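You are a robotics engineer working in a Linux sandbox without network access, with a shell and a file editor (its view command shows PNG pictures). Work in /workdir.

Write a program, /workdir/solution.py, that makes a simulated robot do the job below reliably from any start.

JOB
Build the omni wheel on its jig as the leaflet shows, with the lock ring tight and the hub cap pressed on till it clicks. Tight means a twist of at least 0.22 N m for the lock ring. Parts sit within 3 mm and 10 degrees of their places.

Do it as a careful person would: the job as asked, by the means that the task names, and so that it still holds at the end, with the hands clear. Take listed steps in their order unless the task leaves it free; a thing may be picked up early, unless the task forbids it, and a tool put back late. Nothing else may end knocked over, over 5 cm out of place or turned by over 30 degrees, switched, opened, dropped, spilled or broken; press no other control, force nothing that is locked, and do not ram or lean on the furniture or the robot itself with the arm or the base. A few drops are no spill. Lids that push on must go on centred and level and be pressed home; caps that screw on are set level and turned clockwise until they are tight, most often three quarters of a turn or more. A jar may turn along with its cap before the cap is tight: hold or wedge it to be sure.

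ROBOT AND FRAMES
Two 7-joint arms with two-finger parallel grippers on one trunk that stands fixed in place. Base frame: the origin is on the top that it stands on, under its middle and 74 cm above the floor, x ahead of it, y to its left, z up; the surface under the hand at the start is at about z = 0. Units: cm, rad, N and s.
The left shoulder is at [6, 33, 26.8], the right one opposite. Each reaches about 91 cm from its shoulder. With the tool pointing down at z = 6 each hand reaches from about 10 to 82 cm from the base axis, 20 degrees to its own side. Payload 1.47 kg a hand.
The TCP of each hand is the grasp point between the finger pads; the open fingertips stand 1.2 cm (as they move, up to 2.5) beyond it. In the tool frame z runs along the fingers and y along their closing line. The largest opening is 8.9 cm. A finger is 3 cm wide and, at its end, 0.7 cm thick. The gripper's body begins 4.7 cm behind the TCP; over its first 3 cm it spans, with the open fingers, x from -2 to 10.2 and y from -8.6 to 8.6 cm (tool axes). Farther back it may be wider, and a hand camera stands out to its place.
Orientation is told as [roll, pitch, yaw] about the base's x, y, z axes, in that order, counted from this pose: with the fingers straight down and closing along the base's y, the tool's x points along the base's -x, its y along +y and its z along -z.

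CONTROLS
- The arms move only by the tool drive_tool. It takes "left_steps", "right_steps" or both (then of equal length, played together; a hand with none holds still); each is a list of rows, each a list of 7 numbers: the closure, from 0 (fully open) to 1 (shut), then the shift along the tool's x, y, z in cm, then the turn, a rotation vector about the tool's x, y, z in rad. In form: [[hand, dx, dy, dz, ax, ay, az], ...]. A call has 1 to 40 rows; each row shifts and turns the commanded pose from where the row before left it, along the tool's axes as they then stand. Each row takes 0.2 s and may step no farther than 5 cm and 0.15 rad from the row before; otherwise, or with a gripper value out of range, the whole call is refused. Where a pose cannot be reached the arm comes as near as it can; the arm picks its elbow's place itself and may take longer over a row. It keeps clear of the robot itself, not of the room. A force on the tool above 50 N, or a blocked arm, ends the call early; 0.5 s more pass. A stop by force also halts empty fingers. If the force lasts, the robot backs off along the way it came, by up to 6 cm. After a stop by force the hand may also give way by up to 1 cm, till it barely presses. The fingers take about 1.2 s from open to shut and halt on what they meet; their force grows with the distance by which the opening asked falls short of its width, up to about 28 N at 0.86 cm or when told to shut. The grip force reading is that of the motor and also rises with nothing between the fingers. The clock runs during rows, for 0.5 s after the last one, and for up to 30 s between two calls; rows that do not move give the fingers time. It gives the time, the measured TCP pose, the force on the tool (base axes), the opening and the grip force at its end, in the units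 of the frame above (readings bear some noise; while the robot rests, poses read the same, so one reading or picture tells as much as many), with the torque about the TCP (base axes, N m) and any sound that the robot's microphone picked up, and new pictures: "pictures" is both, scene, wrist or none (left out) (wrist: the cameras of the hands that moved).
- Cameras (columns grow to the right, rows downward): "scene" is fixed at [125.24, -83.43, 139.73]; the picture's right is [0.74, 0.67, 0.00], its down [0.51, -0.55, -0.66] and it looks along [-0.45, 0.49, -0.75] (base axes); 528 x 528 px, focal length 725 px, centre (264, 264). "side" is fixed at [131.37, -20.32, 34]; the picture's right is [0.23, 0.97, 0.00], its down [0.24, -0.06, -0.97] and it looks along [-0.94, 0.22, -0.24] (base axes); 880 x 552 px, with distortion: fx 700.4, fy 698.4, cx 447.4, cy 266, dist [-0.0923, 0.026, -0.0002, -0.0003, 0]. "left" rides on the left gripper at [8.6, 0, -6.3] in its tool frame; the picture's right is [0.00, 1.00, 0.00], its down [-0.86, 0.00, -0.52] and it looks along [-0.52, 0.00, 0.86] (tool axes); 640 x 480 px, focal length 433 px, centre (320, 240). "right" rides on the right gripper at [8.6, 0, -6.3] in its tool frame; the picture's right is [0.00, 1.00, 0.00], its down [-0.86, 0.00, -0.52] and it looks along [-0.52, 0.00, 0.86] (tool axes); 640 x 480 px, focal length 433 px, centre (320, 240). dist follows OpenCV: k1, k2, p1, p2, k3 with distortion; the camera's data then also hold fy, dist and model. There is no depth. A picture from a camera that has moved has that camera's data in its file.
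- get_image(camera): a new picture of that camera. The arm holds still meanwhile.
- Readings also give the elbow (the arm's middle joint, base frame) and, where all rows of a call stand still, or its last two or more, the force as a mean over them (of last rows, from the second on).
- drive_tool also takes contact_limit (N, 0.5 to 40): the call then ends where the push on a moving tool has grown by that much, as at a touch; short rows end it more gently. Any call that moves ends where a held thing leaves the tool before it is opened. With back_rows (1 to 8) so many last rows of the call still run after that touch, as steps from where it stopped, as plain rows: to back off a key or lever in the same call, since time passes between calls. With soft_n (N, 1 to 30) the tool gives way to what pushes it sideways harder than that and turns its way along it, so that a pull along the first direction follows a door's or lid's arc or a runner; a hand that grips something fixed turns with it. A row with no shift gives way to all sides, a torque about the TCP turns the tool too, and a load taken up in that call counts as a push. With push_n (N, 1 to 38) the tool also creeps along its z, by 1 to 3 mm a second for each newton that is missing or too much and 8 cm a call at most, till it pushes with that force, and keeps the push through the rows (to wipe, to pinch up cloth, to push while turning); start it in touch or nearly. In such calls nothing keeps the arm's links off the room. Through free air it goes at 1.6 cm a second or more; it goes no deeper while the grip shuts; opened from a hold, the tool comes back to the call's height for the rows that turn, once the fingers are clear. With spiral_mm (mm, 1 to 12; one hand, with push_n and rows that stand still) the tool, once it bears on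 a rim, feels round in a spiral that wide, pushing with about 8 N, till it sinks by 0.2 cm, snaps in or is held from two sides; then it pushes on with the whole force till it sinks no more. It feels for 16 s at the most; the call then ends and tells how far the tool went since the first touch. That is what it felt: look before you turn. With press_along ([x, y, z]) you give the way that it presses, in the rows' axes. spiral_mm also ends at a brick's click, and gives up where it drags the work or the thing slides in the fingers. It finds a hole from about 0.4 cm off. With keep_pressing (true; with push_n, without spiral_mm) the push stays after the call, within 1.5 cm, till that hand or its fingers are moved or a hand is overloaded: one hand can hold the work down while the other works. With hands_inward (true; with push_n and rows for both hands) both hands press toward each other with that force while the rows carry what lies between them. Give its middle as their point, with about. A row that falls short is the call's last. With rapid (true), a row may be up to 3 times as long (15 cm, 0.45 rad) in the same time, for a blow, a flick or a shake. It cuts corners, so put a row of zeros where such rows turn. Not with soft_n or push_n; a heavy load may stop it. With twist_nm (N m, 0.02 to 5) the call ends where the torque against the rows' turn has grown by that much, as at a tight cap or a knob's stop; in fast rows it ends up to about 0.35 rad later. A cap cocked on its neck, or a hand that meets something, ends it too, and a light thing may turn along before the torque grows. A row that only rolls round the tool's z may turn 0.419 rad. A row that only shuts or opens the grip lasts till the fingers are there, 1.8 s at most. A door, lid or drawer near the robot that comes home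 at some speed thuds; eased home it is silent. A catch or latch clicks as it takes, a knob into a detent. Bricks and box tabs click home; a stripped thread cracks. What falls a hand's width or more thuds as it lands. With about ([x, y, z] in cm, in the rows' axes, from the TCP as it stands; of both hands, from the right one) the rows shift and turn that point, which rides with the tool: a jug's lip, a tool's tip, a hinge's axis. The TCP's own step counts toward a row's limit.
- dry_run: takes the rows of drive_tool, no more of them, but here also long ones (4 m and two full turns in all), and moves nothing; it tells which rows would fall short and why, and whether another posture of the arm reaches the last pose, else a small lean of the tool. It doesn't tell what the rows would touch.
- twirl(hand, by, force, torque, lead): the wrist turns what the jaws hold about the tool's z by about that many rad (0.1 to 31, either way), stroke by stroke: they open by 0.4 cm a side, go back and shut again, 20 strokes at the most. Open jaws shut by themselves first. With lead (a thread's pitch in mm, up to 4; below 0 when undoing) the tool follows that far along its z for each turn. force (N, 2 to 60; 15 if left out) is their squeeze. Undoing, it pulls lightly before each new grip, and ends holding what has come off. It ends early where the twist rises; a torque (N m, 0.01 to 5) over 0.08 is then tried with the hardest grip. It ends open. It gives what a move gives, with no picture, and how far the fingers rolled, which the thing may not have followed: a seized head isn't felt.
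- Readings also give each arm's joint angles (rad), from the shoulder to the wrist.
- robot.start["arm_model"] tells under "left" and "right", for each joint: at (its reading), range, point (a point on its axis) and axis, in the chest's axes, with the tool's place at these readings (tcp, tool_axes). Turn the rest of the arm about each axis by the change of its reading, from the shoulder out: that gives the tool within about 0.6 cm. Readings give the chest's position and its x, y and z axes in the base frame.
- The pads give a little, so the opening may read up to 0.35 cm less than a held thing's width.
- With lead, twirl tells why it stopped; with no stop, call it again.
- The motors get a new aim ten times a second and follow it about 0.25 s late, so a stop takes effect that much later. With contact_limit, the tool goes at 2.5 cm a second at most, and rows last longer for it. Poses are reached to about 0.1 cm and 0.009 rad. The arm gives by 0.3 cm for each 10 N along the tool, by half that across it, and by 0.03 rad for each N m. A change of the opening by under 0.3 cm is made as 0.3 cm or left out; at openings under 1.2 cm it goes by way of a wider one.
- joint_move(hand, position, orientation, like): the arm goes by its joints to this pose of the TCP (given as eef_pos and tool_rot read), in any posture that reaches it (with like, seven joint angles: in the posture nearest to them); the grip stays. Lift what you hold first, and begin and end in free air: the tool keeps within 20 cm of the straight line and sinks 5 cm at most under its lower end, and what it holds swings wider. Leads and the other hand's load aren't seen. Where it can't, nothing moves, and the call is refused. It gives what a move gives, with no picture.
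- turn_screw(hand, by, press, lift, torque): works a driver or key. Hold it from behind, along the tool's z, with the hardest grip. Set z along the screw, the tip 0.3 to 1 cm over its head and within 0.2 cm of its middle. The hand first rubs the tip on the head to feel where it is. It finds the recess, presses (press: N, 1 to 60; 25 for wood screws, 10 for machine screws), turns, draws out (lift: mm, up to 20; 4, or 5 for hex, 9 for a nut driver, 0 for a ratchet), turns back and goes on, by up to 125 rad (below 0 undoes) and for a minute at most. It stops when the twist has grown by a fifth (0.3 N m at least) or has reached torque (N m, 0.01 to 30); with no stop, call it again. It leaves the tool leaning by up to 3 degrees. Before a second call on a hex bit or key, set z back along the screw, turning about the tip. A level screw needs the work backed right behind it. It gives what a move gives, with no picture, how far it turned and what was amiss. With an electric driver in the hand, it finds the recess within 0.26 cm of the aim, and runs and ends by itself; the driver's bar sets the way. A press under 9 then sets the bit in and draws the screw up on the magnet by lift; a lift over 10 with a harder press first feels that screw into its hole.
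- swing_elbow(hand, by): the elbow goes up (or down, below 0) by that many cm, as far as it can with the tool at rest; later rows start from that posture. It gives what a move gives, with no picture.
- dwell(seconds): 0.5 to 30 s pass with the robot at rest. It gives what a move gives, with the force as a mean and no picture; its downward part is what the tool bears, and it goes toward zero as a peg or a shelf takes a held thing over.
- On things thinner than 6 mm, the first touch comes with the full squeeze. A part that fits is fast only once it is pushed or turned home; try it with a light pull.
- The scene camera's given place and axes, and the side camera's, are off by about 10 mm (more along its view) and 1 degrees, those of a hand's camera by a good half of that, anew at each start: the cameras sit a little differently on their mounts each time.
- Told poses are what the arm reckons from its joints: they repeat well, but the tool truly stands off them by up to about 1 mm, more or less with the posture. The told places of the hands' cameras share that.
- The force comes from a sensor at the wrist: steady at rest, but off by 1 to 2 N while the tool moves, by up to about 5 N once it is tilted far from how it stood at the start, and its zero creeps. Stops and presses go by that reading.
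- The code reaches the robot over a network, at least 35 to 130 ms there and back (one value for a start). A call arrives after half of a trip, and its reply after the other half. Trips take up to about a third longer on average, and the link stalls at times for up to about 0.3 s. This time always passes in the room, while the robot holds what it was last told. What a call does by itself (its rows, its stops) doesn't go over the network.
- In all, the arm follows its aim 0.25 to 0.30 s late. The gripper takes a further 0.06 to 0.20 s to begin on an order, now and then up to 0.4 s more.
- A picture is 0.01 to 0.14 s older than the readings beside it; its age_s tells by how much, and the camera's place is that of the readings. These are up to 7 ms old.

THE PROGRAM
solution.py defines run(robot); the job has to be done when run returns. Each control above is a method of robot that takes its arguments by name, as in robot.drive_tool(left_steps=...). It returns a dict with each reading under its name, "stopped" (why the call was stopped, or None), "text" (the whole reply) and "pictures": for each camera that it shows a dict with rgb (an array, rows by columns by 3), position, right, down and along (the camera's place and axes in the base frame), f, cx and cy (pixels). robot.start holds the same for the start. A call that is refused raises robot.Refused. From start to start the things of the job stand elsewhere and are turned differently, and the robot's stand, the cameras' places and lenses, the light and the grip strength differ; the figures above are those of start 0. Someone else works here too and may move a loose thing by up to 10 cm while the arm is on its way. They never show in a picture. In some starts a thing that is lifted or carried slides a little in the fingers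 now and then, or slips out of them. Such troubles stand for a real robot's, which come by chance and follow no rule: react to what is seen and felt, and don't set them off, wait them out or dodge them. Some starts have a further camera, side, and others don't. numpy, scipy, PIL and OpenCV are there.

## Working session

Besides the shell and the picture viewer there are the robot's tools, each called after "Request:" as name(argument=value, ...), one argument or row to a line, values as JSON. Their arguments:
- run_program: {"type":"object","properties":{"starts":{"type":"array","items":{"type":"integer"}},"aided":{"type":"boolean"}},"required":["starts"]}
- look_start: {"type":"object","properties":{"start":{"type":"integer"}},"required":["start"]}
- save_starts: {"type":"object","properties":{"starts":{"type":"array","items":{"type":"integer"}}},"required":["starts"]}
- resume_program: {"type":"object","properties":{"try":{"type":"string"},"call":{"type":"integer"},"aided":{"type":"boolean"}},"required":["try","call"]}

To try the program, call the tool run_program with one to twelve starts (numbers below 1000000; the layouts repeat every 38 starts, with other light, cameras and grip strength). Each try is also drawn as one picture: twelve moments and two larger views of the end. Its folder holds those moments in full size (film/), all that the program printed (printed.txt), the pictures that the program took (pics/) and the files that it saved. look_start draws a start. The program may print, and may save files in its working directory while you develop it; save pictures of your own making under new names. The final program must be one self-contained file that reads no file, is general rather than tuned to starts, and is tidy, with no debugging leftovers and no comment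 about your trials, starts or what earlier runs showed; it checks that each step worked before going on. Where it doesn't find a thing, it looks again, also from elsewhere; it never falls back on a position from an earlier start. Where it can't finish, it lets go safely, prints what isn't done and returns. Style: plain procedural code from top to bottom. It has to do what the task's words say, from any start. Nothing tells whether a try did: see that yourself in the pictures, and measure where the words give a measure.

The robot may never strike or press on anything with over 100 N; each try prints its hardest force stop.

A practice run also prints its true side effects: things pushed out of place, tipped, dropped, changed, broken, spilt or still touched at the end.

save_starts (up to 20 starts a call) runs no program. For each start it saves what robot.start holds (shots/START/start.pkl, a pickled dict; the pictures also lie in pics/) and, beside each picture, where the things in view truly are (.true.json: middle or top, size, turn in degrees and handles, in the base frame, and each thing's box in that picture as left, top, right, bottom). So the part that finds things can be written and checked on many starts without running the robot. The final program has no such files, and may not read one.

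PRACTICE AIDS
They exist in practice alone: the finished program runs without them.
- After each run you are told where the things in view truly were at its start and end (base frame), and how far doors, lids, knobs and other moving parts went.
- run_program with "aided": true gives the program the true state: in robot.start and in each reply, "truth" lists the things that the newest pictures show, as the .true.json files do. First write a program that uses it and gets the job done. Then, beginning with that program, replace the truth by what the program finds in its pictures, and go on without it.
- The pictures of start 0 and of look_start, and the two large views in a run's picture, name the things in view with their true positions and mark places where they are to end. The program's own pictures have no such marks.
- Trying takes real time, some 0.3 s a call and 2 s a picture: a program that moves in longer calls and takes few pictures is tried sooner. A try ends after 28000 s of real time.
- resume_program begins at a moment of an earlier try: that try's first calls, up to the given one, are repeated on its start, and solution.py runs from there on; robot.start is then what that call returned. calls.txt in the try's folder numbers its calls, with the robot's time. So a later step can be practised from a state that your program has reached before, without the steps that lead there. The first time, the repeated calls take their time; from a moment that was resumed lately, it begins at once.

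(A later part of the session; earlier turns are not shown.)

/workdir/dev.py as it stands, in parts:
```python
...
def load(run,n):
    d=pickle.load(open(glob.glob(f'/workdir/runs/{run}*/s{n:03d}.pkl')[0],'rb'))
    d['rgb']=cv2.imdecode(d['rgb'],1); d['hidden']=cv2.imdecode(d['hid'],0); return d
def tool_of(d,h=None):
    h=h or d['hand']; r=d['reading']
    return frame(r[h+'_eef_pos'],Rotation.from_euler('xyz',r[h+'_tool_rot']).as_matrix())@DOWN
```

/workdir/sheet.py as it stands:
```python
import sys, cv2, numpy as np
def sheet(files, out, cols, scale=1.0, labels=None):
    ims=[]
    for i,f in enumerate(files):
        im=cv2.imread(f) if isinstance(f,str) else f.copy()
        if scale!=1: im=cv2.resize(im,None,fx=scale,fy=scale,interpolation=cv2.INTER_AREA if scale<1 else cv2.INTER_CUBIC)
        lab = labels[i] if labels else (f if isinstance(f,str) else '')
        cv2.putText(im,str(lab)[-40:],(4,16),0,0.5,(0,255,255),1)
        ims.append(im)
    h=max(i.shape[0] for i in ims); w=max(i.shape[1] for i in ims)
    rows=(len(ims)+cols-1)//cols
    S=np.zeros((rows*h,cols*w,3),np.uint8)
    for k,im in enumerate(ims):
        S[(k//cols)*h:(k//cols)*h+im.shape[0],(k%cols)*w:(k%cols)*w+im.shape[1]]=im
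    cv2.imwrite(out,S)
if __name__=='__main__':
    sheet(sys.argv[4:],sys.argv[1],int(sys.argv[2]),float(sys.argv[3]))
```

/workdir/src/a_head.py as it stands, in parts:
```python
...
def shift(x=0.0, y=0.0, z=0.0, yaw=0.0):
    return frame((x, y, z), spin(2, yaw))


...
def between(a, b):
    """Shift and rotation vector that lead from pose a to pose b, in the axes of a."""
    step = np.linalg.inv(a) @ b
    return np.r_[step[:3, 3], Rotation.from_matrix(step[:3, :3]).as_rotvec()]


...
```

```bash
cd /workdir && cat src/d_arms.py src/e_moves.py devrun.py dev.py
```

```text
# ---------------------------------------------------------------- the arms and what they must keep clear of

SIDE = {"left": -1.0, "right": 1.0}  # the left arm is the mirror image of the right one
OTHER = {"left": "right", "right": "left"}
SHOULDER = np.array([6.0, -33.0, 26.8])
UPPER, FORE, WRIST = np.array([5.25, 0, 29.3]), np.array([-7.75, 0, 34.25]), np.array([-7.6, 0, 24.68])
LIMITS = np.array([(-3.05, 3.05), (-2.02, 2.05), (-3.05, 3.05), (-0.05, 3.15), (-3.05, 3.05), (-1.65, 3.1), (-3.05, 3.05)])
FLIP = np.diag([-1.0, -1.0, 1.0])
OPEN = 8.88
EYE = frame((8.6, 0, -6.3), spin(1, -0.543) @ spin(2, np.pi / 2))

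# (link, from, to, radius); links 0 to 3 count from the shoulder, 4 and 5 from the elbow, 6 from the wrist, 7 from the TCP
LINKS = [(0, (0, 0, -24), (0, 0, -12), 5.2), (1, (0, 0, -8), (0, 0, 0), 5.2), (1, (0, 4, 0), (0, 4, 0), 5.2),
         (2, (0, 8, 0), (0, 7, 13), 5.2), (2, (0, 2, 14), (0, 0, 19), 5.0),
         (3, (1, 0, 23), (5.25, 0, 29.3), 5.0), (3, (5.25, 3, 29.3), (5.25, -4, 29.3), 5.0),
         (4, (0, -7, 0), (-7.75, -6, 10), 4.8), (4, (-7.75, -2, 11), (-7.75, 0, 17), 4.6),
         (5, (-7.75, 0, 21), (-7.75, 6, 34.25), 4.4), (5, (-7.75, 0, 34.25), (-7.75, 0, 34.25), 4.4),
         (6, (-4, 0, 0), (-4, 0, 0), 4.2), (6, (-7.6, 0, 0), (-7.6, 0, 9), 4.3),
         (7, (0, 0, -12), (0, 0, -12), 4.4), (7, (0, -3, -8.3), (0, 3, -8.3), 3.8),
         (7, (0, -6.6, -5.6), (0, -5.4, -2.5), 2.1), (7, (0, 6.6, -5.6), (0, 5.4, -2.5), 2.1),
         (7, (5.5, 0, -10), (8.6, 0, -7.0), 2.3)]
MAST = [((0, 0, 1), (0, 0, 5), 5.0), ((-9, 0, 11), (5, 0, 10), 3.5), ((-1, 0, 10), (-16.5, 0, 70), 2.8),
        ((-16.5, 0, 73), (-9, 0, 80), 6.5)]

NOW = {}  # the robot, its last reading, and for each hand its closure and what it holds
ROOM = {}  # name: faces of a convex obstacle, as rows of outward normal and offset


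def beads(start, end, radius):
    """A row of balls (x, y, z, radius) that stands in for a capsule."""
    count = int(np.ceil(np.linalg.norm(np.subtract(end, start)) / radius)) + 1
    return np.c_[np.linspace(start, end, count), np.full(count, radius)]


ARM_BALLS = np.vstack([beads(*link[1:]) for link in LINKS])
ARM_LINK = np.concatenate([np.full(len(beads(*link[1:])), link[0]) for link in LINKS])
MAST_BALLS = np.vstack([beads(*part) for part in MAST])


def mirror(hand):
    return np.diag([1.0, SIDE[hand], 1.0])


def chain(q):
    """Axes and origins of the right arm's links for rows of joint angles; the last of them is the tool."""
    axes = [np.broadcast_to(np.eye(3), (len(q), 3, 3))]
    for joint in range(7):
        axes.append(axes[-1] @ spin(1 if joint % 2 else 2, q[:, joint]))
    axes[7] = axes[7] @ FLIP
    shoulder = np.broadcast_to(SHOULDER, (len(q), 3))
    elbow = shoulder + axes[3] @ UPPER
    wrist = elbow + axes[4] @ FORE
    return np.stack(axes, 1), np.stack([shoulder] * 4 + [elbow] * 2 + [wrist, wrist + axes[6] @ WRIST], 1)


def tool_at(hand, q):
    axes, origins = chain(np.array([q]))
    return frame(mirror(hand) @ origins[0, 7], mirror(hand) @ axes[0, 7] @ mirror(hand))


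def arm_balls(hand, q, extra=np.zeros((0, 4))):
    """The arm's balls for rows of joint angles; extra balls ride with the tool."""
    axes, origins = chain(np.atleast_2d(q))
    balls = np.vstack([ARM_BALLS, extra * [1, SIDE[hand], 1, 1]])
    link = np.r_[ARM_LINK, np.full(len(extra), 7)]
    centres = (np.einsum("nbij,bj->nbi", axes[:, link], balls[:, :3]) + origins[:, link]) @ mirror(hand)
    return centres, balls[:, 3], link


def solve(hand, pose, rolls):
    """Joint angles that reach the pose, nan where none do; rolls are turns of the last joint off its plainest angle."""
    tool = mirror(hand) @ pose[:3, :3] @ mirror(hand) @ FLIP
    reach = mirror(hand) @ pose[:3, 3] - SHOULDER
    seen = reach @ tool
    q7 = np.tile(wrap(rolls - np.arctan2(-seen[1], -seen[0])), 4)
    swing, lean = np.repeat([1, 1, -1, -1], len(rolls)), np.repeat([1, -1, 1, -1], len(rolls))
    r6 = tool @ spin(2, -q7)
    line = reach - r6 @ WRIST
    far = np.linalg.norm(line, axis=1)
    line /= far[:, None]
    with np.errstate(invalid="ignore", divide="ignore"):
        bend = np.arccos((far ** 2 - UPPER @ UPPER - FORE @ FORE) / (2 * np.linalg.norm(UPPER) * np.linalg.norm(FORE)))
        q4 = bend + np.arctan2(UPPER[0], UPPER[2]) - np.arctan2(FORE[0], FORE[2])
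        flat = UPPER + spin(1, q4) @ FORE
        slant = np.arctan2(flat[:, 0], flat[:, 2])
        skew = (line * r6[:, :, 1]).sum(1)
        across = (r6[:, :, 1] - skew[:, None] * line) / np.sqrt(1 - skew ** 2)[:, None]
        part = -skew / np.sqrt(1 - skew ** 2) / np.tan(q4 - slant)
        below = part[:, None] * across + (swing * np.sqrt(1 - part ** 2))[:, None] * np.cross(line, across)
    r3 = np.stack([below, np.cross(line, below), line], 2) @ spin(1, -slant)
    q2 = lean * np.arccos(np.clip(r3[:, 2, 2], -1, 1))
    q1 = np.arctan2(lean * r3[:, 1, 2], lean * r3[:, 0, 2])
    q3 = np.arctan2(lean * r3[:, 2, 1], -lean * r3[:, 2, 0])
    rest = np.swapaxes(r3 @ spin(1, q4), 1, 2) @ r6
    q5, q6 = np.arctan2(-rest[:, 0, 1], rest[:, 1, 1]), np.arctan2(-rest[:, 2, 0], rest[:, 2, 2])
    return np.c_[q1, q2, q3, q4, q5, q6, q7]


def block(pose, half_x, half_y, height):
    """Faces of a box that stands on the table."""
    normals = np.array([(1, 0, 0), (-1, 0, 0), (0, 1, 0), (0, -1, 0), (0, 0, 1)]) @ spin(2, heading(pose)).T
    return np.c_[normals, normals[:, :2] @ pose[:2, 3] + [half_x, half_x, half_y, half_y, height]]


def drum(pose, radius, height):
    """Faces of an upright cylinder that stands on the table."""
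    return np.vstack([block(pose @ shift(yaw=k * np.pi / 6), radius, radius, height) for k in range(3)])


def gap_to(faces, centres, radii):
    return ((centres @ faces[:, :3].T - faces[:, 3]).max(-1) - radii).min(-1)


def gap_between(centres, radii, balls):
    far = cdist(centres.reshape(-1, 3), balls[:, :3]) - balls[:, 3]
    return (far.min(1).reshape(centres.shape[:2]) - radii).min(1)


def joints(hand):
    return np.array(NOW["reading"][hand + "_joint angles"], float)


def standing(hand, q=None, links=7):
    centres, radii, link = arm_balls(hand, joints(hand) if q is None else q)
    return np.c_[centres[0], radii][link <= links]


def hand_balls(width, load=None):
    """Balls for the fingers at this opening and for a load, given as (kind, pose in the tool's frame)."""
    tip = tip_reach(width)
    balls = [(x, s * (width / 2 + r - 0.1), tip - back, r) for x in (-1.1, 0, 1.1) for s in (-1, 1)
             for back, r in ((0.45, 0.45), (1.4, 0.55), (2.8, 0.8))]
    if load:
        corners = apply(load[1], np.vstack(SHAPES[load[0]]))
        ways = Rotation.random(20, random_state=0).apply((0, 0, 1))
        balls += [(*corner, 0.3) for corner in corners[np.unique((corners @ ways.T).argmax(0))]]
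    return np.array(balls)


def leeway(hand, q, extra, ignore=(), floor=0.0, other_links=7):
    """By how much each row of joint angles clears the room and the robot, beyond the margins that are due."""
    centres, radii, link = arm_balls(hand, q, extra)
    moving = link >= 2
    body, size = centres[:, moving], radii[moving]
    gaps = [(body[..., 2] - size).min(1) - floor, gap_between(body, size, MAST_BALLS) - 0.8,
            gap_between(body, size, standing(OTHER[hand], links=other_links)) - 0.8]
    for name, faces in ROOM.items():
        if name not in ignore:
            gaps.append(gap_to(faces, body, size) - {"leaflet": 2.0, "wall": 0.0}.get(name, 0.2))
    for outer, inner in ((link >= 6, link <= 3), (link == 5, link <= 1)):
        far = np.linalg.norm(centres[:, outer, None] - centres[:, None, inner], axis=3)
        gaps.append((far - radii[outer, None] - radii[inner]).min((1, 2)) - 0.5)
    return np.min(gaps, 0)


def posture(hand, poses, extra, ignore=(), floor=0.0):
    """The most comfortable way to reach all these poses: (cost, joint angles for each), or (inf, None)."""
    rolls = np.r_[np.arange(-8, 9) * 0.02, np.arange(0.2, 2 * np.pi - 0.19, 0.06)]
    q = np.stack([solve(hand, pose, rolls) for pose in poses], 1)
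    inside = np.minimum(q - LIMITS[:, 0], LIMITS[:, 1] - q).min((1, 2))
    q = q[(inside > 0.06) & (np.abs(np.diff(q, axis=1)).max((1, 2), initial=0) < 1.2) & (q[..., 3].min(1) > 0.52)]
    if len(q) == 0:
        return np.inf, None
    inside = np.minimum(q - LIMITS[:, 0], LIMITS[:, 1] - q).min((1, 2))
    cost = (np.abs(q[..., 2]).max(1) + 0.5 * np.abs(q[..., 4]).max(1) + 4 * np.maximum(0.35 - inside, 0)
            + 3 * np.maximum(0.8 - q[..., 3].min(1), 0) + 3 * np.maximum(0.4 - q[..., 5].min(1), 0)
            + 0.06 * np.abs(q[:, 0] - joints(hand)).sum(1))
    order = np.argsort(cost)[:60]
    for some in (order[:4], order[4::2]):
        if len(some) == 0:
            break
        rows = q[some].reshape(-1, 7)
        gap = leeway(hand, rows, extra, ignore, floor, 0).reshape(len(some), -1).min(1)
        wide = leeway(hand, rows, extra[:0], set(ROOM) - {"leaflet", "wall"}, -9, 0).reshape(len(some), -1).min(1)
        total = np.where(gap > 0, cost[some] + 0.5 * np.maximum(3 - wide, 0), np.inf)
        if total.min() < cost[order[0]] + 0.3:
            break
    return (total.min(), q[some[total.argmin()]]) if np.isfinite(total.min()) else (np.inf, None)


def route(hand, goal, extra):
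    """Way points in joint space from where the arm is to the goal, clear of the room and the robot."""
    start = joints(hand)
    floor = HUB_HIGH + 0.7
    least = min(0.3, leeway(hand, np.array([start, goal]), extra, floor=floor).min() - 0.15)
    weights = np.array([1, 1.2, 0.7, 0.8, 0.4, 0.4, 0.15])
    dice = np.random.default_rng(0)

    def free(a, b):
        count = int(np.linalg.norm((b - a) * weights) / 0.025) + 2
        return leeway(hand, np.linspace(a, b, count), extra, floor=floor).min() >= least

    if free(start, goal):
        return [goal]
    for spread in (0.15, 0.35, 0.7):
        nodes = start + dice.uniform(-0.3, 1.3, (260, 1)).clip(0, 1) * (goal - start)
        nodes += dice.normal(0, spread, nodes.shape) * dice.uniform(0.3, 1, (260, 1))
        nodes[::3, 1], nodes[::3, 3] = dice.uniform(-0.7, 0.7, 87), dice.uniform(0.8, 2.3, 87)
        nodes[::3, 5] = np.pi - nodes[::3, 1] - nodes[::3, 3]
        nodes = nodes.clip(LIMITS[:, 0] + 0.1, LIMITS[:, 1] - 0.1)
        nodes = np.vstack([start, goal, nodes[leeway(hand, nodes, extra, floor=floor) > least + 0.5]])
        length = cdist(nodes * weights, nodes * weights) + 0.2
        good = set()
        for _ in range(400):
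            total, before = dijkstra(length, indices=1, return_predecessors=True)
            if not np.isfinite(total[0]):
                break
            path = [0]
            while path[-1] != 1:
                path.append(before[path[-1]])
            for a, b in zip(path, path[1:]):
                if (a, b) not in good and not free(nodes[a], nodes[b]):
                    length[a, b] = length[b, a] = 0
                    break
                good.add((a, b))
            else:
                return list(nodes[path[1:]])
    raise Trouble(f"no free way for the {hand} arm")


# ---------------------------------------------------------------- moving and looking

def order(control, **arguments):
    reply = getattr(NOW["robot"], control)(**arguments)
    NOW["reading"] = {**NOW["reading"], **reply}
    return reply


def tool(hand):
    reading = NOW["reading"]
    turn = Rotation.from_euler("xyz", reading[hand + "_tool_rot"]).as_matrix()
    return frame(reading[hand + "_eef_pos"], turn) @ DOWN


def opening(hand):
    return NOW["reading"][hand + "_grip_width"]


def rows_to(hand, start, goal, pace):
    move = between(start, goal)
    count = int(max(1, np.ceil(np.linalg.norm(move[:3]) / pace), np.ceil(np.linalg.norm(move[3:]) / 0.13)))
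    steps = [Rotation.from_rotvec(-move[3:] * k / count).apply(move[:3] / count) for k in range(count)]
    return [[float(x) for x in (NOW[hand]["closure"], *step, *move[3:] / count)] for step in steps]


def drive(hand, rows, **options):
    for first in range(0, len(rows), 40):
        if order("drive_tool", **{hand + "_steps": rows[first:first + 40]}, **options)["stopped"]:
            break
    return NOW["reading"]["stopped"]


def glide(hand, goal, pace=3.0, **options):
    """Moves the tool in a straight line; gives the reason if it was stopped."""
    return drive(hand, rows_to(hand, tool(hand), goal, pace), **options)


def set_jaws(hand, width):
    """Opens to this width; 0 shuts with the full force."""
    NOW[hand]["closure"] = float(np.clip(1 - width / OPEN, 0, 1))
    drive(hand, [[NOW[hand]["closure"]] + [0.0] * 6] * 2)


def follow(hand, goal):
    extra = hand_balls(opening(hand), NOW[hand]["load"])
    for point in route(hand, goal, extra):
        start = joints(hand)
        legs = int(np.abs(point - start)[:6].max() / 0.9) + 1
        for q in np.linspace(start, point, legs + 1)[1:]:
            pose = tool_at(hand, q)
            angles = Rotation.from_matrix((pose @ DOWN)[:3, :3]).as_euler("xyz")
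            try:
                order("joint_move", hand=hand, position=pose[:3, 3].tolist(), orientation=angles.tolist(), like=q.tolist())
            except NOW["robot"].Refused as refusal:
                raise Trouble(f"the {hand} arm can't go there: {refusal}")
            if NOW["reading"]["stopped"]:
                raise Trouble(NOW["reading"]["stopped"])


def make_room(hand, postures):
    """Folds the other arm away unless it is well clear of these postures."""
    other = OTHER[hand]
    centres, radii, _ = arm_balls(hand, postures, hand_balls(OPEN))

    def room(q):
        return gap_between(centres, radii, standing(other, q)[ARM_LINK >= 2]).min()

    if room(joints(other)) > 6:
        return
    folds = np.array([(q1, q2, 0, q4, 0, np.pi - q2 - q4, 1.6 * np.sign(joints(other)[6])) for q1 in np.arange(-2.4, 2.41, 0.2)
                      for q2, q4 in ((-0.45, 1.1), (-0.45, 1.75), (-0.1, 2.0), (0.2, 1.8))])
    folds = folds[leeway(other, folds, hand_balls(OPEN), floor=12) > 1]
    merit = np.array([min(room(q), 14) + 0.1 * min(apart(tool_at(other, q), tool_at(hand, postures[-1])), 70)
                      - 1.5 * np.abs(q - joints(other))[:6].sum() for q in folds])
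    for q in folds[np.argsort(-merit)[:8]]:
        if room(q) > room(joints(other)) + 1:
            with contextlib.suppress(Trouble):
                return follow(other, q)


def travel(hand, postures):
    """Goes to the first of these postures, with the other arm out of the way of them all."""
    make_room(hand, np.vstack([np.linspace(joints(hand), postures[0], 8), postures]))
    follow(hand, postures[0])


def shot_of(reading, name):
    picture = reading["pictures"][name]
    axes = Rotation.from_matrix(np.c_[picture["right"], picture["down"], picture["along"]]).as_matrix()
    shot = {"rgb": picture["rgb"], "camera": frame(picture["position"], axes), "hand": name if name in HANDS else None,
            "focal": np.array([picture["f"], picture.get("fy", picture["f"])]), "dist": picture.get("dist", (0, 0)),
            "centre": np.array([picture["cx"], picture["cy"]]) - 0.5,
            "hidden": np.zeros(picture["rgb"].shape[:2], np.uint8)}
    eye = camera(shot)
    balls = [MAST_BALLS, *(standing(hand, links=5 if hand == name else 7) for hand in HANDS)]
    balls = np.vstack(balls + [(*(SHOULDER * [1, SIDE[hand], 0]), 7.0) for hand in HANDS])
    ring = turned([(1.0, 0.0)], 16)
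    for ball in balls:
        sight = ball[:3] - eye[:3, 3]
        if sight @ eye[:3, 2] > max(ball[3], 0.45 * np.linalg.norm(sight)):
            facing = Rotation.align_vectors([sight], [(0, 0, 1)])[0]
            paint(shot["hidden"], project(shot, ball[:3] + facing.apply(ring * ball[3] * 1.1), eye))
    for hand in HANDS:
        for finger in finger_shapes(opening(hand)):
            corners = apply(tool(hand), finger)
            if ((corners - eye[:3, 3]) @ eye[:3, 2]).min() > 1:
                paint(shot["hidden"], project(shot, corners, eye))
    return shot


def look(name):
    return shot_of(order("get_image", camera=name), name)


def begin(robot):
    NOW.update(robot=robot, reading=robot.start, **{hand: {"closure": 0.0, "load": None} for hand in HANDS})


import glob,pickle,json,time as _time
for _f in sorted(glob.glob('/workdir/src/*.py')): exec(compile(open(_f).read(),_f,'exec'))
np.set_printoptions(precision=3,suppress=True,linewidth=170)
_look=look; _order=order; _N=[0,0]
def look(name):
    s=_look(name); _N[0]+=1; s['n']=_N[0]
    d={k:v for k,v in s.items() if k not in('rgb','hidden')}
    d['rgb']=cv2.imencode('.png',s['rgb'])[1]; d['hid']=cv2.imencode('.png',s['hidden'])[1]
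    d['reading']={k:v for k,v in NOW['reading'].items() if k!='pictures'}; d['mount']=MOUNT[s['hand']].copy(); d['call']=_N[1]
    pickle.dump(d,open(f's{_N[0]:03d}.pkl','wb')); return s
def order(control,**a):
    _N[1]+=1
    try: r=_order(control,**a)
    except NOW['robot'].Refused as e:
        _N[1]-=1; print('  REFUSED',control,e); raise
    if _N[0]==0 and control=='get_image': print(r.keys(),r['text'])
    t=[l for l in r['text'].split('chest axes')[-1].split('\n')[1:]+r['text'].split('right_elbow')[-1].split('chest position')[0].split('\n')[1:] if l and 'joints allow' not in l and 'stops so far' not in l]
    if t and control!='get_image': print(f'  [{_N[1]} {control} t={r.get("clock")}]',' | '.join(t)[:400])
    return r
def truth(name,start=False):
    return [t for t in (NOW['robot'].start if start else NOW['reading']).get('truth',[]) if name in t['name']]
def tpose(t): return shift(t['centre'][0],t['centre'][1],t['foot_top_z'][0],np.radians(t['yaw']))
def setroom(leaf,jig):
    global ROOM
    n=np.array([0,-.81,.586]); L=block(leaf,21,9.65,26.5); nn=leaf[:3,:3]@n
    ROOM['leaflet']=np.vstack([L,np.r_[nn,nn@apply(leaf,[0,-9.65,0.5])]])
    y=leaf[:3,1]; ROOM['wall']=np.array([np.r_[-y,-y@leaf[:3,3]-13]])
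    ROOM['jig']=block(jig,8.5,4.5,1)
def goto(h,poses,ignore=()):
    c,q=posture(h,poses,hand_balls(opening(h),NOW[h]['load']),ignore)
    assert q is not None
    travel(h,q); return q
import glob,pickle,json
for _f in sorted(glob.glob('/workdir/src/*.py')): exec(compile(open(_f).read(),_f,'exec'))
from sheet import sheet
np.set_printoptions(precision=3,suppress=True,linewidth=170)
def old_shot(pic,hand,width=8.88):
    cam=frame(pic['position'],Rotation.from_matrix(np.c_[pic['right'],pic['down'],pic['along']]).as_matrix())
    s=dict(rgb=pic['rgb'],camera=cam,hand=hand,focal=np.array([pic['f'],pic.get('fy',pic['f'])]),centre=np.array([pic['cx'],pic['cy']])-.5,dist=pic.get('dist',[0,0]))
    s['hidden']=np.zeros(pic['rgb'].shape[:2],np.uint8)
    if hand: s['hidden'][320:,:175]=1; s['hidden'][320:,480:]=1
    return s
def overlay(shot,items,sc=2,half=None,screens=(),gam=.7):
    im=cv2.resize(((shot['rgb'][:,:,::-1]/255.)**gam*280).clip(0,255).astype(np.uint8),None,fx=sc,fy=sc,interpolation=cv2.INTER_CUBIC)
    for kind,pose in items:
        p,n,t,f=edges(shot,kind,pose,2.5,screens)
        if len(p)==0: continue
        uv=project(shot,apply(pose,p))
        for a,b,ok in zip(uv,t,f):
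            cv2.circle(im,tuple((((a+.5)*sc-.5)*16).astype(int)),14,(0,255,255) if ok and np.linalg.norm(a-b)<1.2 else (255,0,255),-1,cv2.LINE_AA,4)
    if half:
        u,v=(project(shot,apply(items[0][1],[[0,0,1.]]))[0]*sc); im=cv2.getRectSubPix(im,(int(2*half*sc),)*2,(float(u),float(v)))
    return im
def load(run,n):
    d=pickle.load(open(glob.glob(f'/workdir/runs/{run}*/s{n:03d}.pkl')[0],'rb'))
    d['rgb']=cv2.imdecode(d['rgb'],1); d['hidden']=cv2.imdecode(d['hid'],0); return d
def tool_of(d,h=None):
    h=h or d['hand']; r=d['reading']
    return frame(r[h+'_eef_pos'],Rotation.from_euler('xyz',r[h+'_tool_rot']).as_matrix())@DOWN
```

View /workdir/start0/pics/000_scene.png

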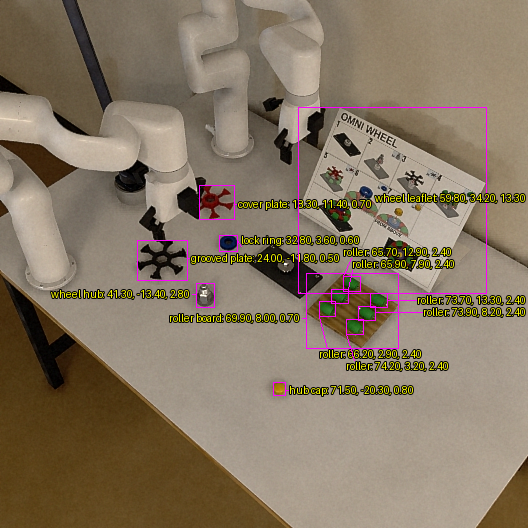

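View /workdir/start0/pics/000_side.png

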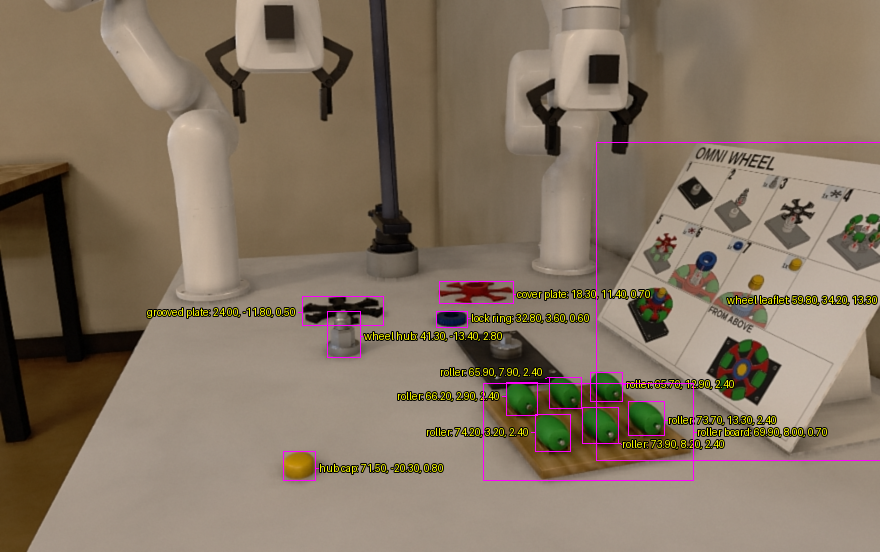

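```bash
cd /workdir && cat solution.py sheet.py t2.py; cat shots/0/pics/*scene*.true.json | head -c 2500; ls shots/0/pics runs/007_start0 runs/007_start0/*; cat runs/007_start0/calls.txt | head -30
```

```text
exec(open('/workdir/devrun.py').read())
def run(robot):
    begin(robot); setroom(shift(59.8,34.2),shift(50,6.4))
    t0=_time.time()
    for h in ('right','left'):
        az=0.73 if h=='right' else -0.54
        for z,yaws in ((20,(-2.3,-.8,.8,2.3)),(12,(2.3,.8,-.8,-2.3))):
            for y in yaws:
                T=shift(50,6.4,z,az+np.pi+y)@DOWN
                goto(h,[T]); print(h,between(tool(h),T)); s=look(h); print('   cam',between(tool(h)@EYE,s['camera']), between(tool(h),tool_at(h,joints(h))))
        for T in (shift(50,6.4,28,az+np.pi+1)@DOWN, shift(50,6.4,13,az+np.pi+1)@shift(-6)@DOWN,shift(50,6.4,13,az+np.pi+1)@shift(6)@DOWN):
            glide(h,T); print(h,between(tool(h),T)); look(h)
        glide(h,shift(50,-10,13,az+np.pi+1)@DOWN)
        for w in (7,4.6,2.7,0,OPEN):
            set_jaws(h,w); print(w,opening(h),NOW['reading']['clock']); look(h)
    # arm pictures
    follow('left',np.array([0.2,-0.3,0,2.0,0,1.44,-2]))
    T=frame([40,22,42],spin(2,-np.pi/2)@spin(1,-1.0))@DOWN
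    goto('left',[T])
    for q in ([0,0.3,0,1.5,0,1.34,0],[0,0.0,0,1.5,0,1.64,1.57],[1.2,-0.5,0,2.,0,1.64,0],[-1.57,0,0,1.9,0,1.24,0]):
        try: follow('right',np.array(q,float))
        except Trouble as e: print(e)
        look('left'); look('scene'); look('side')
    print('real',_time.time()-t0)
import sys, cv2, numpy as np
def sheet(files, out, cols, scale=1.0, labels=None):
    ims=[]
    for i,f in enumerate(files):
        im=cv2.imread(f) if isinstance(f,str) else f.copy()
        if scale!=1: im=cv2.resize(im,None,fx=scale,fy=scale,interpolation=cv2.INTER_AREA if scale<1 else cv2.INTER_CUBIC)
        lab = labels[i] if labels else (f if isinstance(f,str) else '')
        cv2.putText(im,str(lab)[-40:],(4,16),0,0.5,(0,255,255),1)
        ims.append(im)
    h=max(i.shape[0] for i in ims); w=max(i.shape[1] for i in ims)
    rows=(len(ims)+cols-1)//cols
    S=np.zeros((rows*h,cols*w,3),np.uint8)
    for k,im in enumerate(ims):
        S[(k//cols)*h:(k//cols)*h+im.shape[0],(k%cols)*w:(k%cols)*w+im.shape[1]]=im
    cv2.imwrite(out,S)
if __name__=='__main__':
    sheet(sys.argv[4:],sys.argv[1],int(sys.argv[2]),float(sys.argv[3]))
from dev import *
from scipy.optimize import least_squares
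def jig(d):
    hx,hy,zp,sx,sy,sr,zs,rb=d
    return [turned([(sr, zp), (sr*.6, zp + 0.17)], 24, x, y) for x in (-sx,sx) for y in (-sy,sy)]+[turned([(rb, zs)]), oblong(hx,hy,0,zp)]
for h,ids in (('right',range(1,9)),('left',range(17,25))):
 shots=[load('007',i) for i in ids]; MOUNT[h]=np.zeros(6); SHAPES['jig']=jig([8.5,4.5,.8,7.45,3.45,.43,2.3,2.03])
 P,q=fit(shots,'jig',shift(50,6.4),[1,1,.3,.01,.01,.1],spans=(20,14,8,5,3,2.5),mount=True); print(h,between(np.eye(4),P),q,MOUNT[h]); m0=MOUNT[h].copy(); v0=between(np.eye(4),P)
 for sub in ([0,1,2,3],[4,5,6,7],[0,2,5,7]):
    MOUNT[h]=np.zeros(6); P,q=fit([shots[i] for i in sub],'jig',shift(50,6.4),[1,1,.3,.01,.01,.1],spans=(20,14,8,5,3,2.5),mount=True); print('  ',sub,between(np.eye(4),P),q,MOUNT[h])
 for freef in (0,1):
  d=np.array([8.5,4.5,.8,7.45,3.45,.43,2.3,2.03]); v=np.r_[v0,m0,0,d]
  for span in (4,3,2.5,2.5):
    SHAPES['jig']=jig(v[13:]); MOUNT[h]=v[6:12]; P=nudge(v[:6])
    for s in shots: s['focal']=np.array([433.1,433.1])*(1+v[12])
    E=[edges(s,'jig',P,span) for s in shots]; d0=v[13:].copy()
    def morph(p,d):
        p=p.copy(); hx,hy,zp,sx,sy,sr,zs,rb=d/d0
        pl=(np.abs(p[:,0])>d0[0]-.01)|(np.abs(p[:,1])>d0[1]-.01); bo=p[:,2]>1.5; sc=~pl&~bo
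        p[pl]*=[hx,hy,zp]; p[bo]*=[rb,rb,zs]
        c=np.sign(p[sc,:2])*d0[3:5]; p[sc,:2]=(p[sc,:2]-c)*sr+c*[sx,sy]; p[sc,2]+=d[2]-d0[2]
        return p
    def res(v):
        o=[]
        for s,(p,n,t,f) in zip(shots,E):
            s['focal']=np.array([433.1,433.1])*(1+v[12]*freef)
            o.append(((project(s,apply(nudge(v[:6]),morph(p,v[13:])),s['camera']@nudge(v[6:12]))-t)*n).sum(1)[f])
        return np.concatenate(o+[[v[12]*(1 if freef else 1000),v[2]*30]])
    r=least_squares(res,v,loss='cauchy',f_scale=.5); v=r.x
  print(v[:6],v[6:12],round(v[12],4),v[13:],round(np.median(np.abs(r.fun)),3),round(r.cost))
 for s in shots: s['focal']=np.array([433.1,433.1])
 if h=='right':
    MOUNT[h]=m0; ims=[overlay(shots[i],[('jig',nudge(v0))],1.5) for i in (5,6)]
for i in (12,14,30,31):
    s=load('007',i); im=overlay(s,[],1.5,gam=.5); T=tool_of(s); MOUNT[s['hand']]=MOUNT[s['hand']]
    for f in finger_shapes(s['reading'][s['hand']+'_grip_width']):
        uv=(project(s,apply(T,f))+.5)*1.5-.5; cv2.polylines(im,[cv2.convexHull((uv*16).astype(np.int32))],True,(0,255,255),1,cv2.LINE_AA,4)
    ims.append(im[360:])
cv2.imwrite('/tmp/a.png',np.vstack([np.hstack(ims[k:k+2]) for k in (0,2,4)]))
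{"time_s": 0.0, "things": [{"name": "wheel hub", "centre": [41.3, -13.4, 2.8], "size": [4.3, 4.3, 5.6], "yaw": 65.0, "tilt": 0, "foot_top_z": [0.0, 5.6], "box": [196, 283, 214, 307]}, {"name": "grooved plate", "centre": [24.0, -11.8, 0.5], "size": [12.0, 12.6, 0.9], "yaw": -27.0, "tilt": 0, "foot_top_z": [0.0, 0.9], "box": [137, 240, 187, 280]}, {"name": "cover plate", "centre": [18.3, 11.4, 0.7], "size": [12.0, 12.6, 1.4], "yaw": -5.0, "tilt": 0, "foot_top_z": [0.0, 1.4], "box": [199, 185, 234, 219]}, {"name": "roller", "centre": [66.2, 2.9, 2.4], "size": [2.7, 2.7, 4.6], "yaw": -87.0, "tilt": 90, "foot_top_z": [1.0, 3.7], "box": [319, 301, 335, 316]}, {"name": "roller", "centre": [74.2, 3.2, 2.4], "size": [2.7, 2.7, 4.6], "yaw": 93.0, "tilt": 90, "foot_top_z": [1.0, 3.7], "box": [346, 319, 363, 334]}, {"name": "roller", "centre": [65.9, 7.9, 2.4], "size": [2.7, 2.7, 4.6], "yaw": -87.0, "tilt": 90, "foot_top_z": [1.0, 3.7], "box": [331, 289, 348, 303]}, {"name": "roller", "centre": [73.9, 8.2, 2.4], "size": [2.7, 2.7, 4.6], "yaw": 93.0, "tilt": 90, "foot_top_z": [1.0, 3.7], "box": [358, 306, 375, 320]}, {"name": "roller", "centre": [65.7, 12.9, 2.4], "size": [2.7, 2.7, 4.6], "yaw": -87.0, "tilt": 90, "foot_top_z": [1.0, 3.7], "box": [343, 276, 360, 291]}, {"name": "roller", "centre": [73.7, 13.3, 2.4], "size": [2.7, 2.7, 4.6], "yaw": -87.0, "tilt": 90, "foot_top_z": [1.0, 3.7], "box": [370, 293, 387, 307]}, {"name": "lock ring", "centre": [32.8, 3.6, 0.6], "size": [4.6, 4.6, 1.1], "yaw": 109.0, "tilt": 0, "foot_top_z": [0.0, 1.1], "box": [219, 235, 237, 251]}, {"name": "hub cap", "centre": [71.5, -20.3, 0.8], "size": [2.8, 2.8, 1.5], "yaw": -43.0, "tilt": 0, "foot_top_z": [0.0, 1.5], "box": [273, 382, 285, 395]}, {"name": "wheel leaflet", "centre": [59.8, 34.2, 13.3], "size":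 [42.0, 19.3, 26.5], "yaw": 0.0, "tilt": 0, "foot_top_z": [0.0, 26.5], "box": [298, 107, 486, 293]}, {"name": "roller board", "centre": [69.9, 8.0, 0.7], "size": [16.0, 15.6, 1.4], "yaw": 3.0, "tilt": 0, "foot_top_z": [0.0, 1.4], "box": [306, 273, 398, 348]}]}runs/007_start0/calls.txt
runs/007_start0/film.png
runs/007_start0/printed.txt
runs/007_start0/s001.pkl
runs/007_start0/s002.pkl
runs/007_start0/s003.pkl
runs/007_start0/s004.pkl
runs/007_start0/s005.pkl
runs/007_start0/s006.pkl
runs/007_start0/s007.pkl
runs/007_start0/s008.pkl
runs/007_start0/s009.pkl
runs/007_start0/s010.pkl
runs/007_start0/s011.pkl
runs/007_start0/s012.pkl
runs/007_start0/s013.pkl
runs/007_start0/s014.pkl
runs/007_start0/s015.pkl
runs/007_start0/s016.pkl
runs/007_start0/s017.pkl
runs/007_start0/s018.pkl
runs/007_start0/s019.pkl
runs/007_start0/s020.pkl
runs/007_start0/s021.pkl
runs/007_start0/s022.pkl
runs/007_start0/s023.pkl
runs/007_start0/s024.pkl
runs/007_start0/s025.pkl
runs/007_start0/s026.pkl
runs/007_start0/s027.pkl
runs/007_start0/s028.pkl
runs/007_start0/s029.pkl
runs/007_start0/s030.pkl
runs/007_start0/s031.pkl
runs/007_start0/s032.pkl
runs/007_start0/solution.py

runs/007_start0:
calls.txt
film
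film.png
pics
printed.txt
s001.pkl
s002.pkl
s003.pkl
s004.pkl
s005.pkl
s006.pkl
s007.pkl
s008.pkl
s009.pkl
s010.pkl
s011.pkl
s012.pkl
s013.pkl
s014.pkl
s015.pkl
s016.pkl
s017.pkl
s018.pkl
s019.pkl
s020.pkl
s021.pkl
s022.pkl
s023.pkl
s024.pkl
s025.pkl
s026.pkl
s027.pkl
s028.pkl
s029.pkl
s030.pkl
s031.pkl
s032.pkl
solution.py

runs/007_start0/film:
00_0s.png
01_12s.png
02_24s.png
03_31s.png
04_41s.png
05_48s.png
06_72s.png
07_78s.png
08_90s.png
09_95s.png
10_106s.png
11_107s.png

runs/007_start0/pics:
000_left.json
000_left.png
000_right.json
000_right.png
000_scene.json
000_scene.png
000_side.json
000_side.png
006_right.json
006_right.png
008_right.json
008_right.png
011_right.json
011_right.png
013_right.json
013_right.png
015_right.json
015_right.png
018_right.json
018_right.png
020_right.json
020_right.png
023_right.json
023_right.png
025_right.json
025_right.png
028_right.json
028_right.png
030_right.json
030_right.png
033_right.json
033_right.png
035_right.json
035_right.png
038_right.json
038_right.png
040_right.json
040_right.png
042_right.json
042_right.png
049_left.json
049_left.png
051_left.json
051_left.png
054_left.json
054_left.png
056_left.json
056_left.png
058_left.json
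058_left.png
061_left.json
061_left.png
063_left.json
063_left.png
066_left.json
066_left.png
068_left.json
068_left.png
070_left.json
070_left.png
073_left.json
073_left.png
076_left.json
076_left.png
078_left.json
078_left.png
081_left.json
081_left.png
083_left.json
083_left.png
085_left.json
085_left.png

shots/0/pics:
000_left.json
000_left.png
000_left.true.json
000_right.json
000_right.png
000_right.true.json
000_scene.json
000_scene.png
000_scene.true.json
000_side.json
000_side.png
000_side.true.json
1 12.3 s joint_move
2 15.7 s joint_move
3 19.2 s joint_move
4 19.2 s get_image
5 21.7 s joint_move
6 21.8 s get_image
7 24.4 s joint_move
8 24.4 s get_image
9 27.0 s joint_move
10 27.0 s get_image
11 28.1 s joint_move
12 28.1 s get_image
13 30.6 s joint_move
14 30.6 s get_image
15 33.3 s joint_move
16 33.3 s get_image
17 35.8 s joint_move
18 35.9 s get_image
19 39.7 s drive_tool
20 39.8 s get_image
21 41.4 s drive_tool
22 41.4 s get_image
23 42.3 s drive_tool
24 42.3 s get_image
25 43.1 s drive_tool
26 44.6 s drive_tool
27 44.6 s get_image
28 46.0 s drive_tool
29 46.1 s get_image
30 47.5 s drive_tool
```

```bash
cd /workdir && cat > t3.py <<'E'
from dev import *
for h,ids in (('right',list(range(1,12))),('left',list(range(17,28)))):
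    shots=[load('007',i) for i in ids]
    for s in shots: print(s['n'],between(np.eye(4),tool_of(s)@DOWN), s['reading'][h+'_joint angles'])
    for sub in (range(8),range(11),[4,5,6,7,9,10],[0,2,5,7,9,10]):
        MOUNT[h]=np.zeros(6); P,q=fit([shots[i] for i in sub],'jig',shift(50,6.4),[1,1,.02,.01,.01,.1],spans=(20,14,8,5,3,2.5),mount=True); print('  ',list(sub),between(np.eye(4),P),round(q,2),MOUNT[h])
import json
for n in range(38):
    T=json.load(open(f'shots/{n}/pics/000_scene.true.json'))['things']
    print(n,[t['foot_top_z'][0] for t in T if t['name']!='roller'],end=' ')
E
python t3.py
```

```text
1 [49.99   6.39  20.    -0.005  0.003  1.574] [0.744, 0.431, -0.016, 1.55, 0.002, 1.162, 2.297]
2 [50.01   6.4   19.98   0.003  0.003  3.075] [0.705, 0.433, 0.031, 1.548, -0.014, 1.164, 0.806]
3 [49.99   6.42  19.96  -0.    -0.003 -1.611] [0.698, 0.429, 0.04, 1.553, -0.021, 1.159, -0.785]
4 [50.02   6.4   19.97   0.002 -0.    -0.112] [0.689, 0.429, 0.051, 1.553, -0.023, 1.157, -2.286]
5 [50.07   6.4   12.03   0.002 -0.    -0.112] [0.677, 0.511, 0.063, 1.663, -0.037, 0.967, -2.278]
6 [50.     6.39  11.97   0.002 -0.002 -1.609] [0.731, 0.51, 0.0, 1.669, -0.003, 0.962, -0.799]
7 [50.01   6.38  11.98  -0.003  0.003  3.068] [0.754, 0.511, -0.026, 1.665, 0.012, 0.967, 0.794]
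8 [49.98   6.41  12.    -0.002  0.002  1.571] [0.764, 0.511, -0.038, 1.665, 0.021, 0.967, 2.288]
9 [50.04   6.39  19.67   0.005  0.002  0.157] [1.567, 1.443, -1.901, 1.461, 1.478, 1.913, 3.054]
10 [49.89   6.52  19.56   0.005  0.002  0.148] [1.532, 1.541, -2.007, 1.463, 1.595, 2.009, 3.063]
11 [49.9    6.5   19.55   0.005  0.002  0.148] [1.532, 1.541, -2.007, 1.463, 1.595, 2.009, 3.063]
   [0, 1, 2, 3, 4, 5, 6, 7] [49.994  6.464 -0.001 -0.003  0.001  0.002] 0.87 [-0.17  -0.002 -0.583 -0.007 -0.002  0.003]
   [0, 1, 2, 3, 4, 5, 6, 7, 8, 9, 10] [50.001  6.463 -0.001 -0.003  0.001 -0.04 ] 0.89 [ 0.2    0.021 -0.577 -0.006 -0.024  0.039]
   [4, 5, 6, 7, 9, 10] [49.995  6.466 -0.001 -0.003  0.    -0.022] 0.88 [ 0.054  0.035 -0.562 -0.005 -0.016  0.024]
   [0, 2, 5, 7, 9, 10] [50.002  6.457  0.    -0.003  0.001 -0.022] 0.83 [ 0.028  0.014 -0.568 -0.006 -0.015  0.023]
17 [50.03   6.43  20.08  -0.002 -0.002  0.304] [0.536, 0.169, 0.009, 1.913, -0.002, 1.056, -2.293]
18 [50.05   6.42  20.06   0.     0.     1.799] [0.611, 0.173, -0.073, 1.909, 0.014, 1.059, -0.808]
19 [50.01   6.4   19.98  -0.003 -0.    -2.878] [0.613, 0.175, -0.073, 1.911, 0.017, 1.059, 0.796]
20 [50.01   6.42  19.99  -0.001 -0.002 -1.386] [0.604, 0.171, -0.066, 1.915, 0.014, 1.054, 2.29]
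21 [50.01   6.39  12.05  -0.001 -0.002 -1.384] [0.539, 0.274, 0.005, 2.019, 0.0, 0.846, 2.302]
22 [50.01   6.4   11.98  -0.006 -0.001 -2.882] [0.515, 0.278, 0.03, 2.018, -0.009, 0.85, 0.808]
23 [50.04   6.36  12.    -0.    -0.004  1.8  ] [0.473, 0.278, 0.075, 2.019, -0.033, 0.846, -0.773]
24 [50.04   6.4   11.96  -0.003 -0.002  0.3  ] [0.504, 0.274, 0.04, 2.023, -0.014, 0.841, -2.288]
25 [49.83   6.25  19.33  -0.004 -0.006 -1.044] [-0.651, 0.792, 1.524, 1.876, -0.826, 1.318, -3.074]
26 [49.71   5.85  19.57   0.002 -0.015 -1.096] [-0.644, 0.883, 1.585, 1.866, -0.913, 1.386, -3.07]
27 [49.2    5.81  18.9    0.006 -0.009 -1.189] [-0.621, 1.108, 1.705, 1.866, -1.101, 1.553, -3.058]
   [0, 1, 2, 3, 4, 5, 6, 7] [50.032  6.574  0.    -0.002  0.002  0.008] 0.8 [ 0.297 -0.2    0.7    0.005 -0.003 -0.021]
   [0, 1, 2, 3, 4, 5, 6, 7, 8, 9, 10] [50.031  6.572  0.     0.     0.004  0.002] 0.83 [ 0.339 -0.203  0.684  0.005 -0.006 -0.016]
   [4, 5, 6, 7, 9, 10] [50.03   6.575  0.002 -0.001  0.002  0.036] 0.76 [ 0.024 -0.237  0.713  0.003  0.013 -0.044]
   [0, 2, 5, 7, 9, 10] [50.039  6.574  0.     0.001  0.002 -0.004] 0.88 [ 0.378 -0.217  0.685  0.004 -0.009 -0.011]
0 [0.0, 0.0, 0.0, 0.0, 0.0, 0.0, 0.0] 1 [0.0, 0.0, 0.0, 0.0, 0.0, 0.0, 0.0] 2 [0.0, 0.0, 0.0, 0.0, 0.0, 0.0, 0.0] 3 [0.0, 0.0, 0.0, 0.0, 0.0, 0.0, 0.0] 4 [0.0, 0.0, 0.0, 0.0, 0.0, 0.0, 0.0] 5 [0.0, 0.0, 0.0, 0.0, 0.0, 0.0, 0.0] 6 [0.0, 0.0, 0.0, 0.0, 0.0, 0.0, 0.0] 7 [0.0, 0.0, 0.0, 0.0, 0.0, 0.0, 0.0] 8 [0.0, 0.0, 0.0, 0.0, 0.0, 0.0, 0.0] 9 [0.0, 0.0, 0.0, 0.0, 0.0, 0.0] 10 [0.0, 0.0, 0.0, 0.0, 0.0, 0.0, 0.0] 11 [0.0, 0.0, 0.0, 0.0, 0.0, 0.0, 0.0] 12 [0.0, 0.0, 0.0, 0.0, 0.0, 0.0] 13 [0.0, 0.0, 0.0, 0.0, 0.0, 0.0, 0.0] 14 [0.0, 0.0, 0.0, 0.0, 0.0, 0.0, 0.0] 15 [0.0, 0.0, 0.0, 0.0, 0.0, 0.0] 16 [0.0, 0.0, 0.0, 0.0, 0.0, 0.0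, 0.0] 17 [0.0, 0.0, 0.0, 0.0, 0.0, 0.0, 0.0] 18 [0.0, 0.0, 0.0, 0.0, 0.0, 0.0] 19 [0.0, 0.0, 0.0, 0.0, 0.0, 0.0, 0.0] 20 [0.0, 0.0, 0.0, 0.0, 0.0, 0.0, 0.0] 21 [0.0, 0.0, 0.0, 0.0, 0.0, 0.0] 22 [0.0, 0.0, 0.0, 0.0, 0.0, 0.0, 0.0] 23 [0.0, 0.0, 0.0, 0.0, 0.0, 0.0, 0.0] 24 [0.0, 0.0, 0.0, 0.0, 0.0, 0.0, 0.0] 25 [0.0, 0.0, 0.0, 0.0, 0.0, 0.0, 0.0] 26 [0.0, 0.0, 0.0, 0.0, 0.0, 0.0, 0.0] 27 [0.0, 0.0, 0.0, 0.0, 0.0, 0.0, 0.0] 28 [0.0, 0.0, 0.0, 0.0, 0.0, 0.0, 0.0] 29 [0.0, 0.0, 0.0, 0.0, 0.0, 0.0, 0.0] 30 [0.0, 0.0, 0.0, 0.0, 0.0, 0.0, 0.0] 31 [0.0, 0.0, 0.0, 0.0, 0.0, 0.0, 0.0] 32 [0.0, 0.0, 0.0, 0.0, 0.0, 0.0] 33 [0.0, 0.0, 0.0, 0.0, 0.0, 0.0, 0.0] 34 [0.0, 0.0, 0.0, 0.0, 0.0, 0.0] 35 [0.0, 0.0, 0.0, 0.0, 0.0, 0.0, 0.0] 36 [0.0, 0.0, 0.0, 0.0, 0.0, 0.0, 0.0] 37 [0.0, 0.0, 0.0, 0.0, 0.0, 0.0, 0.0] 
```

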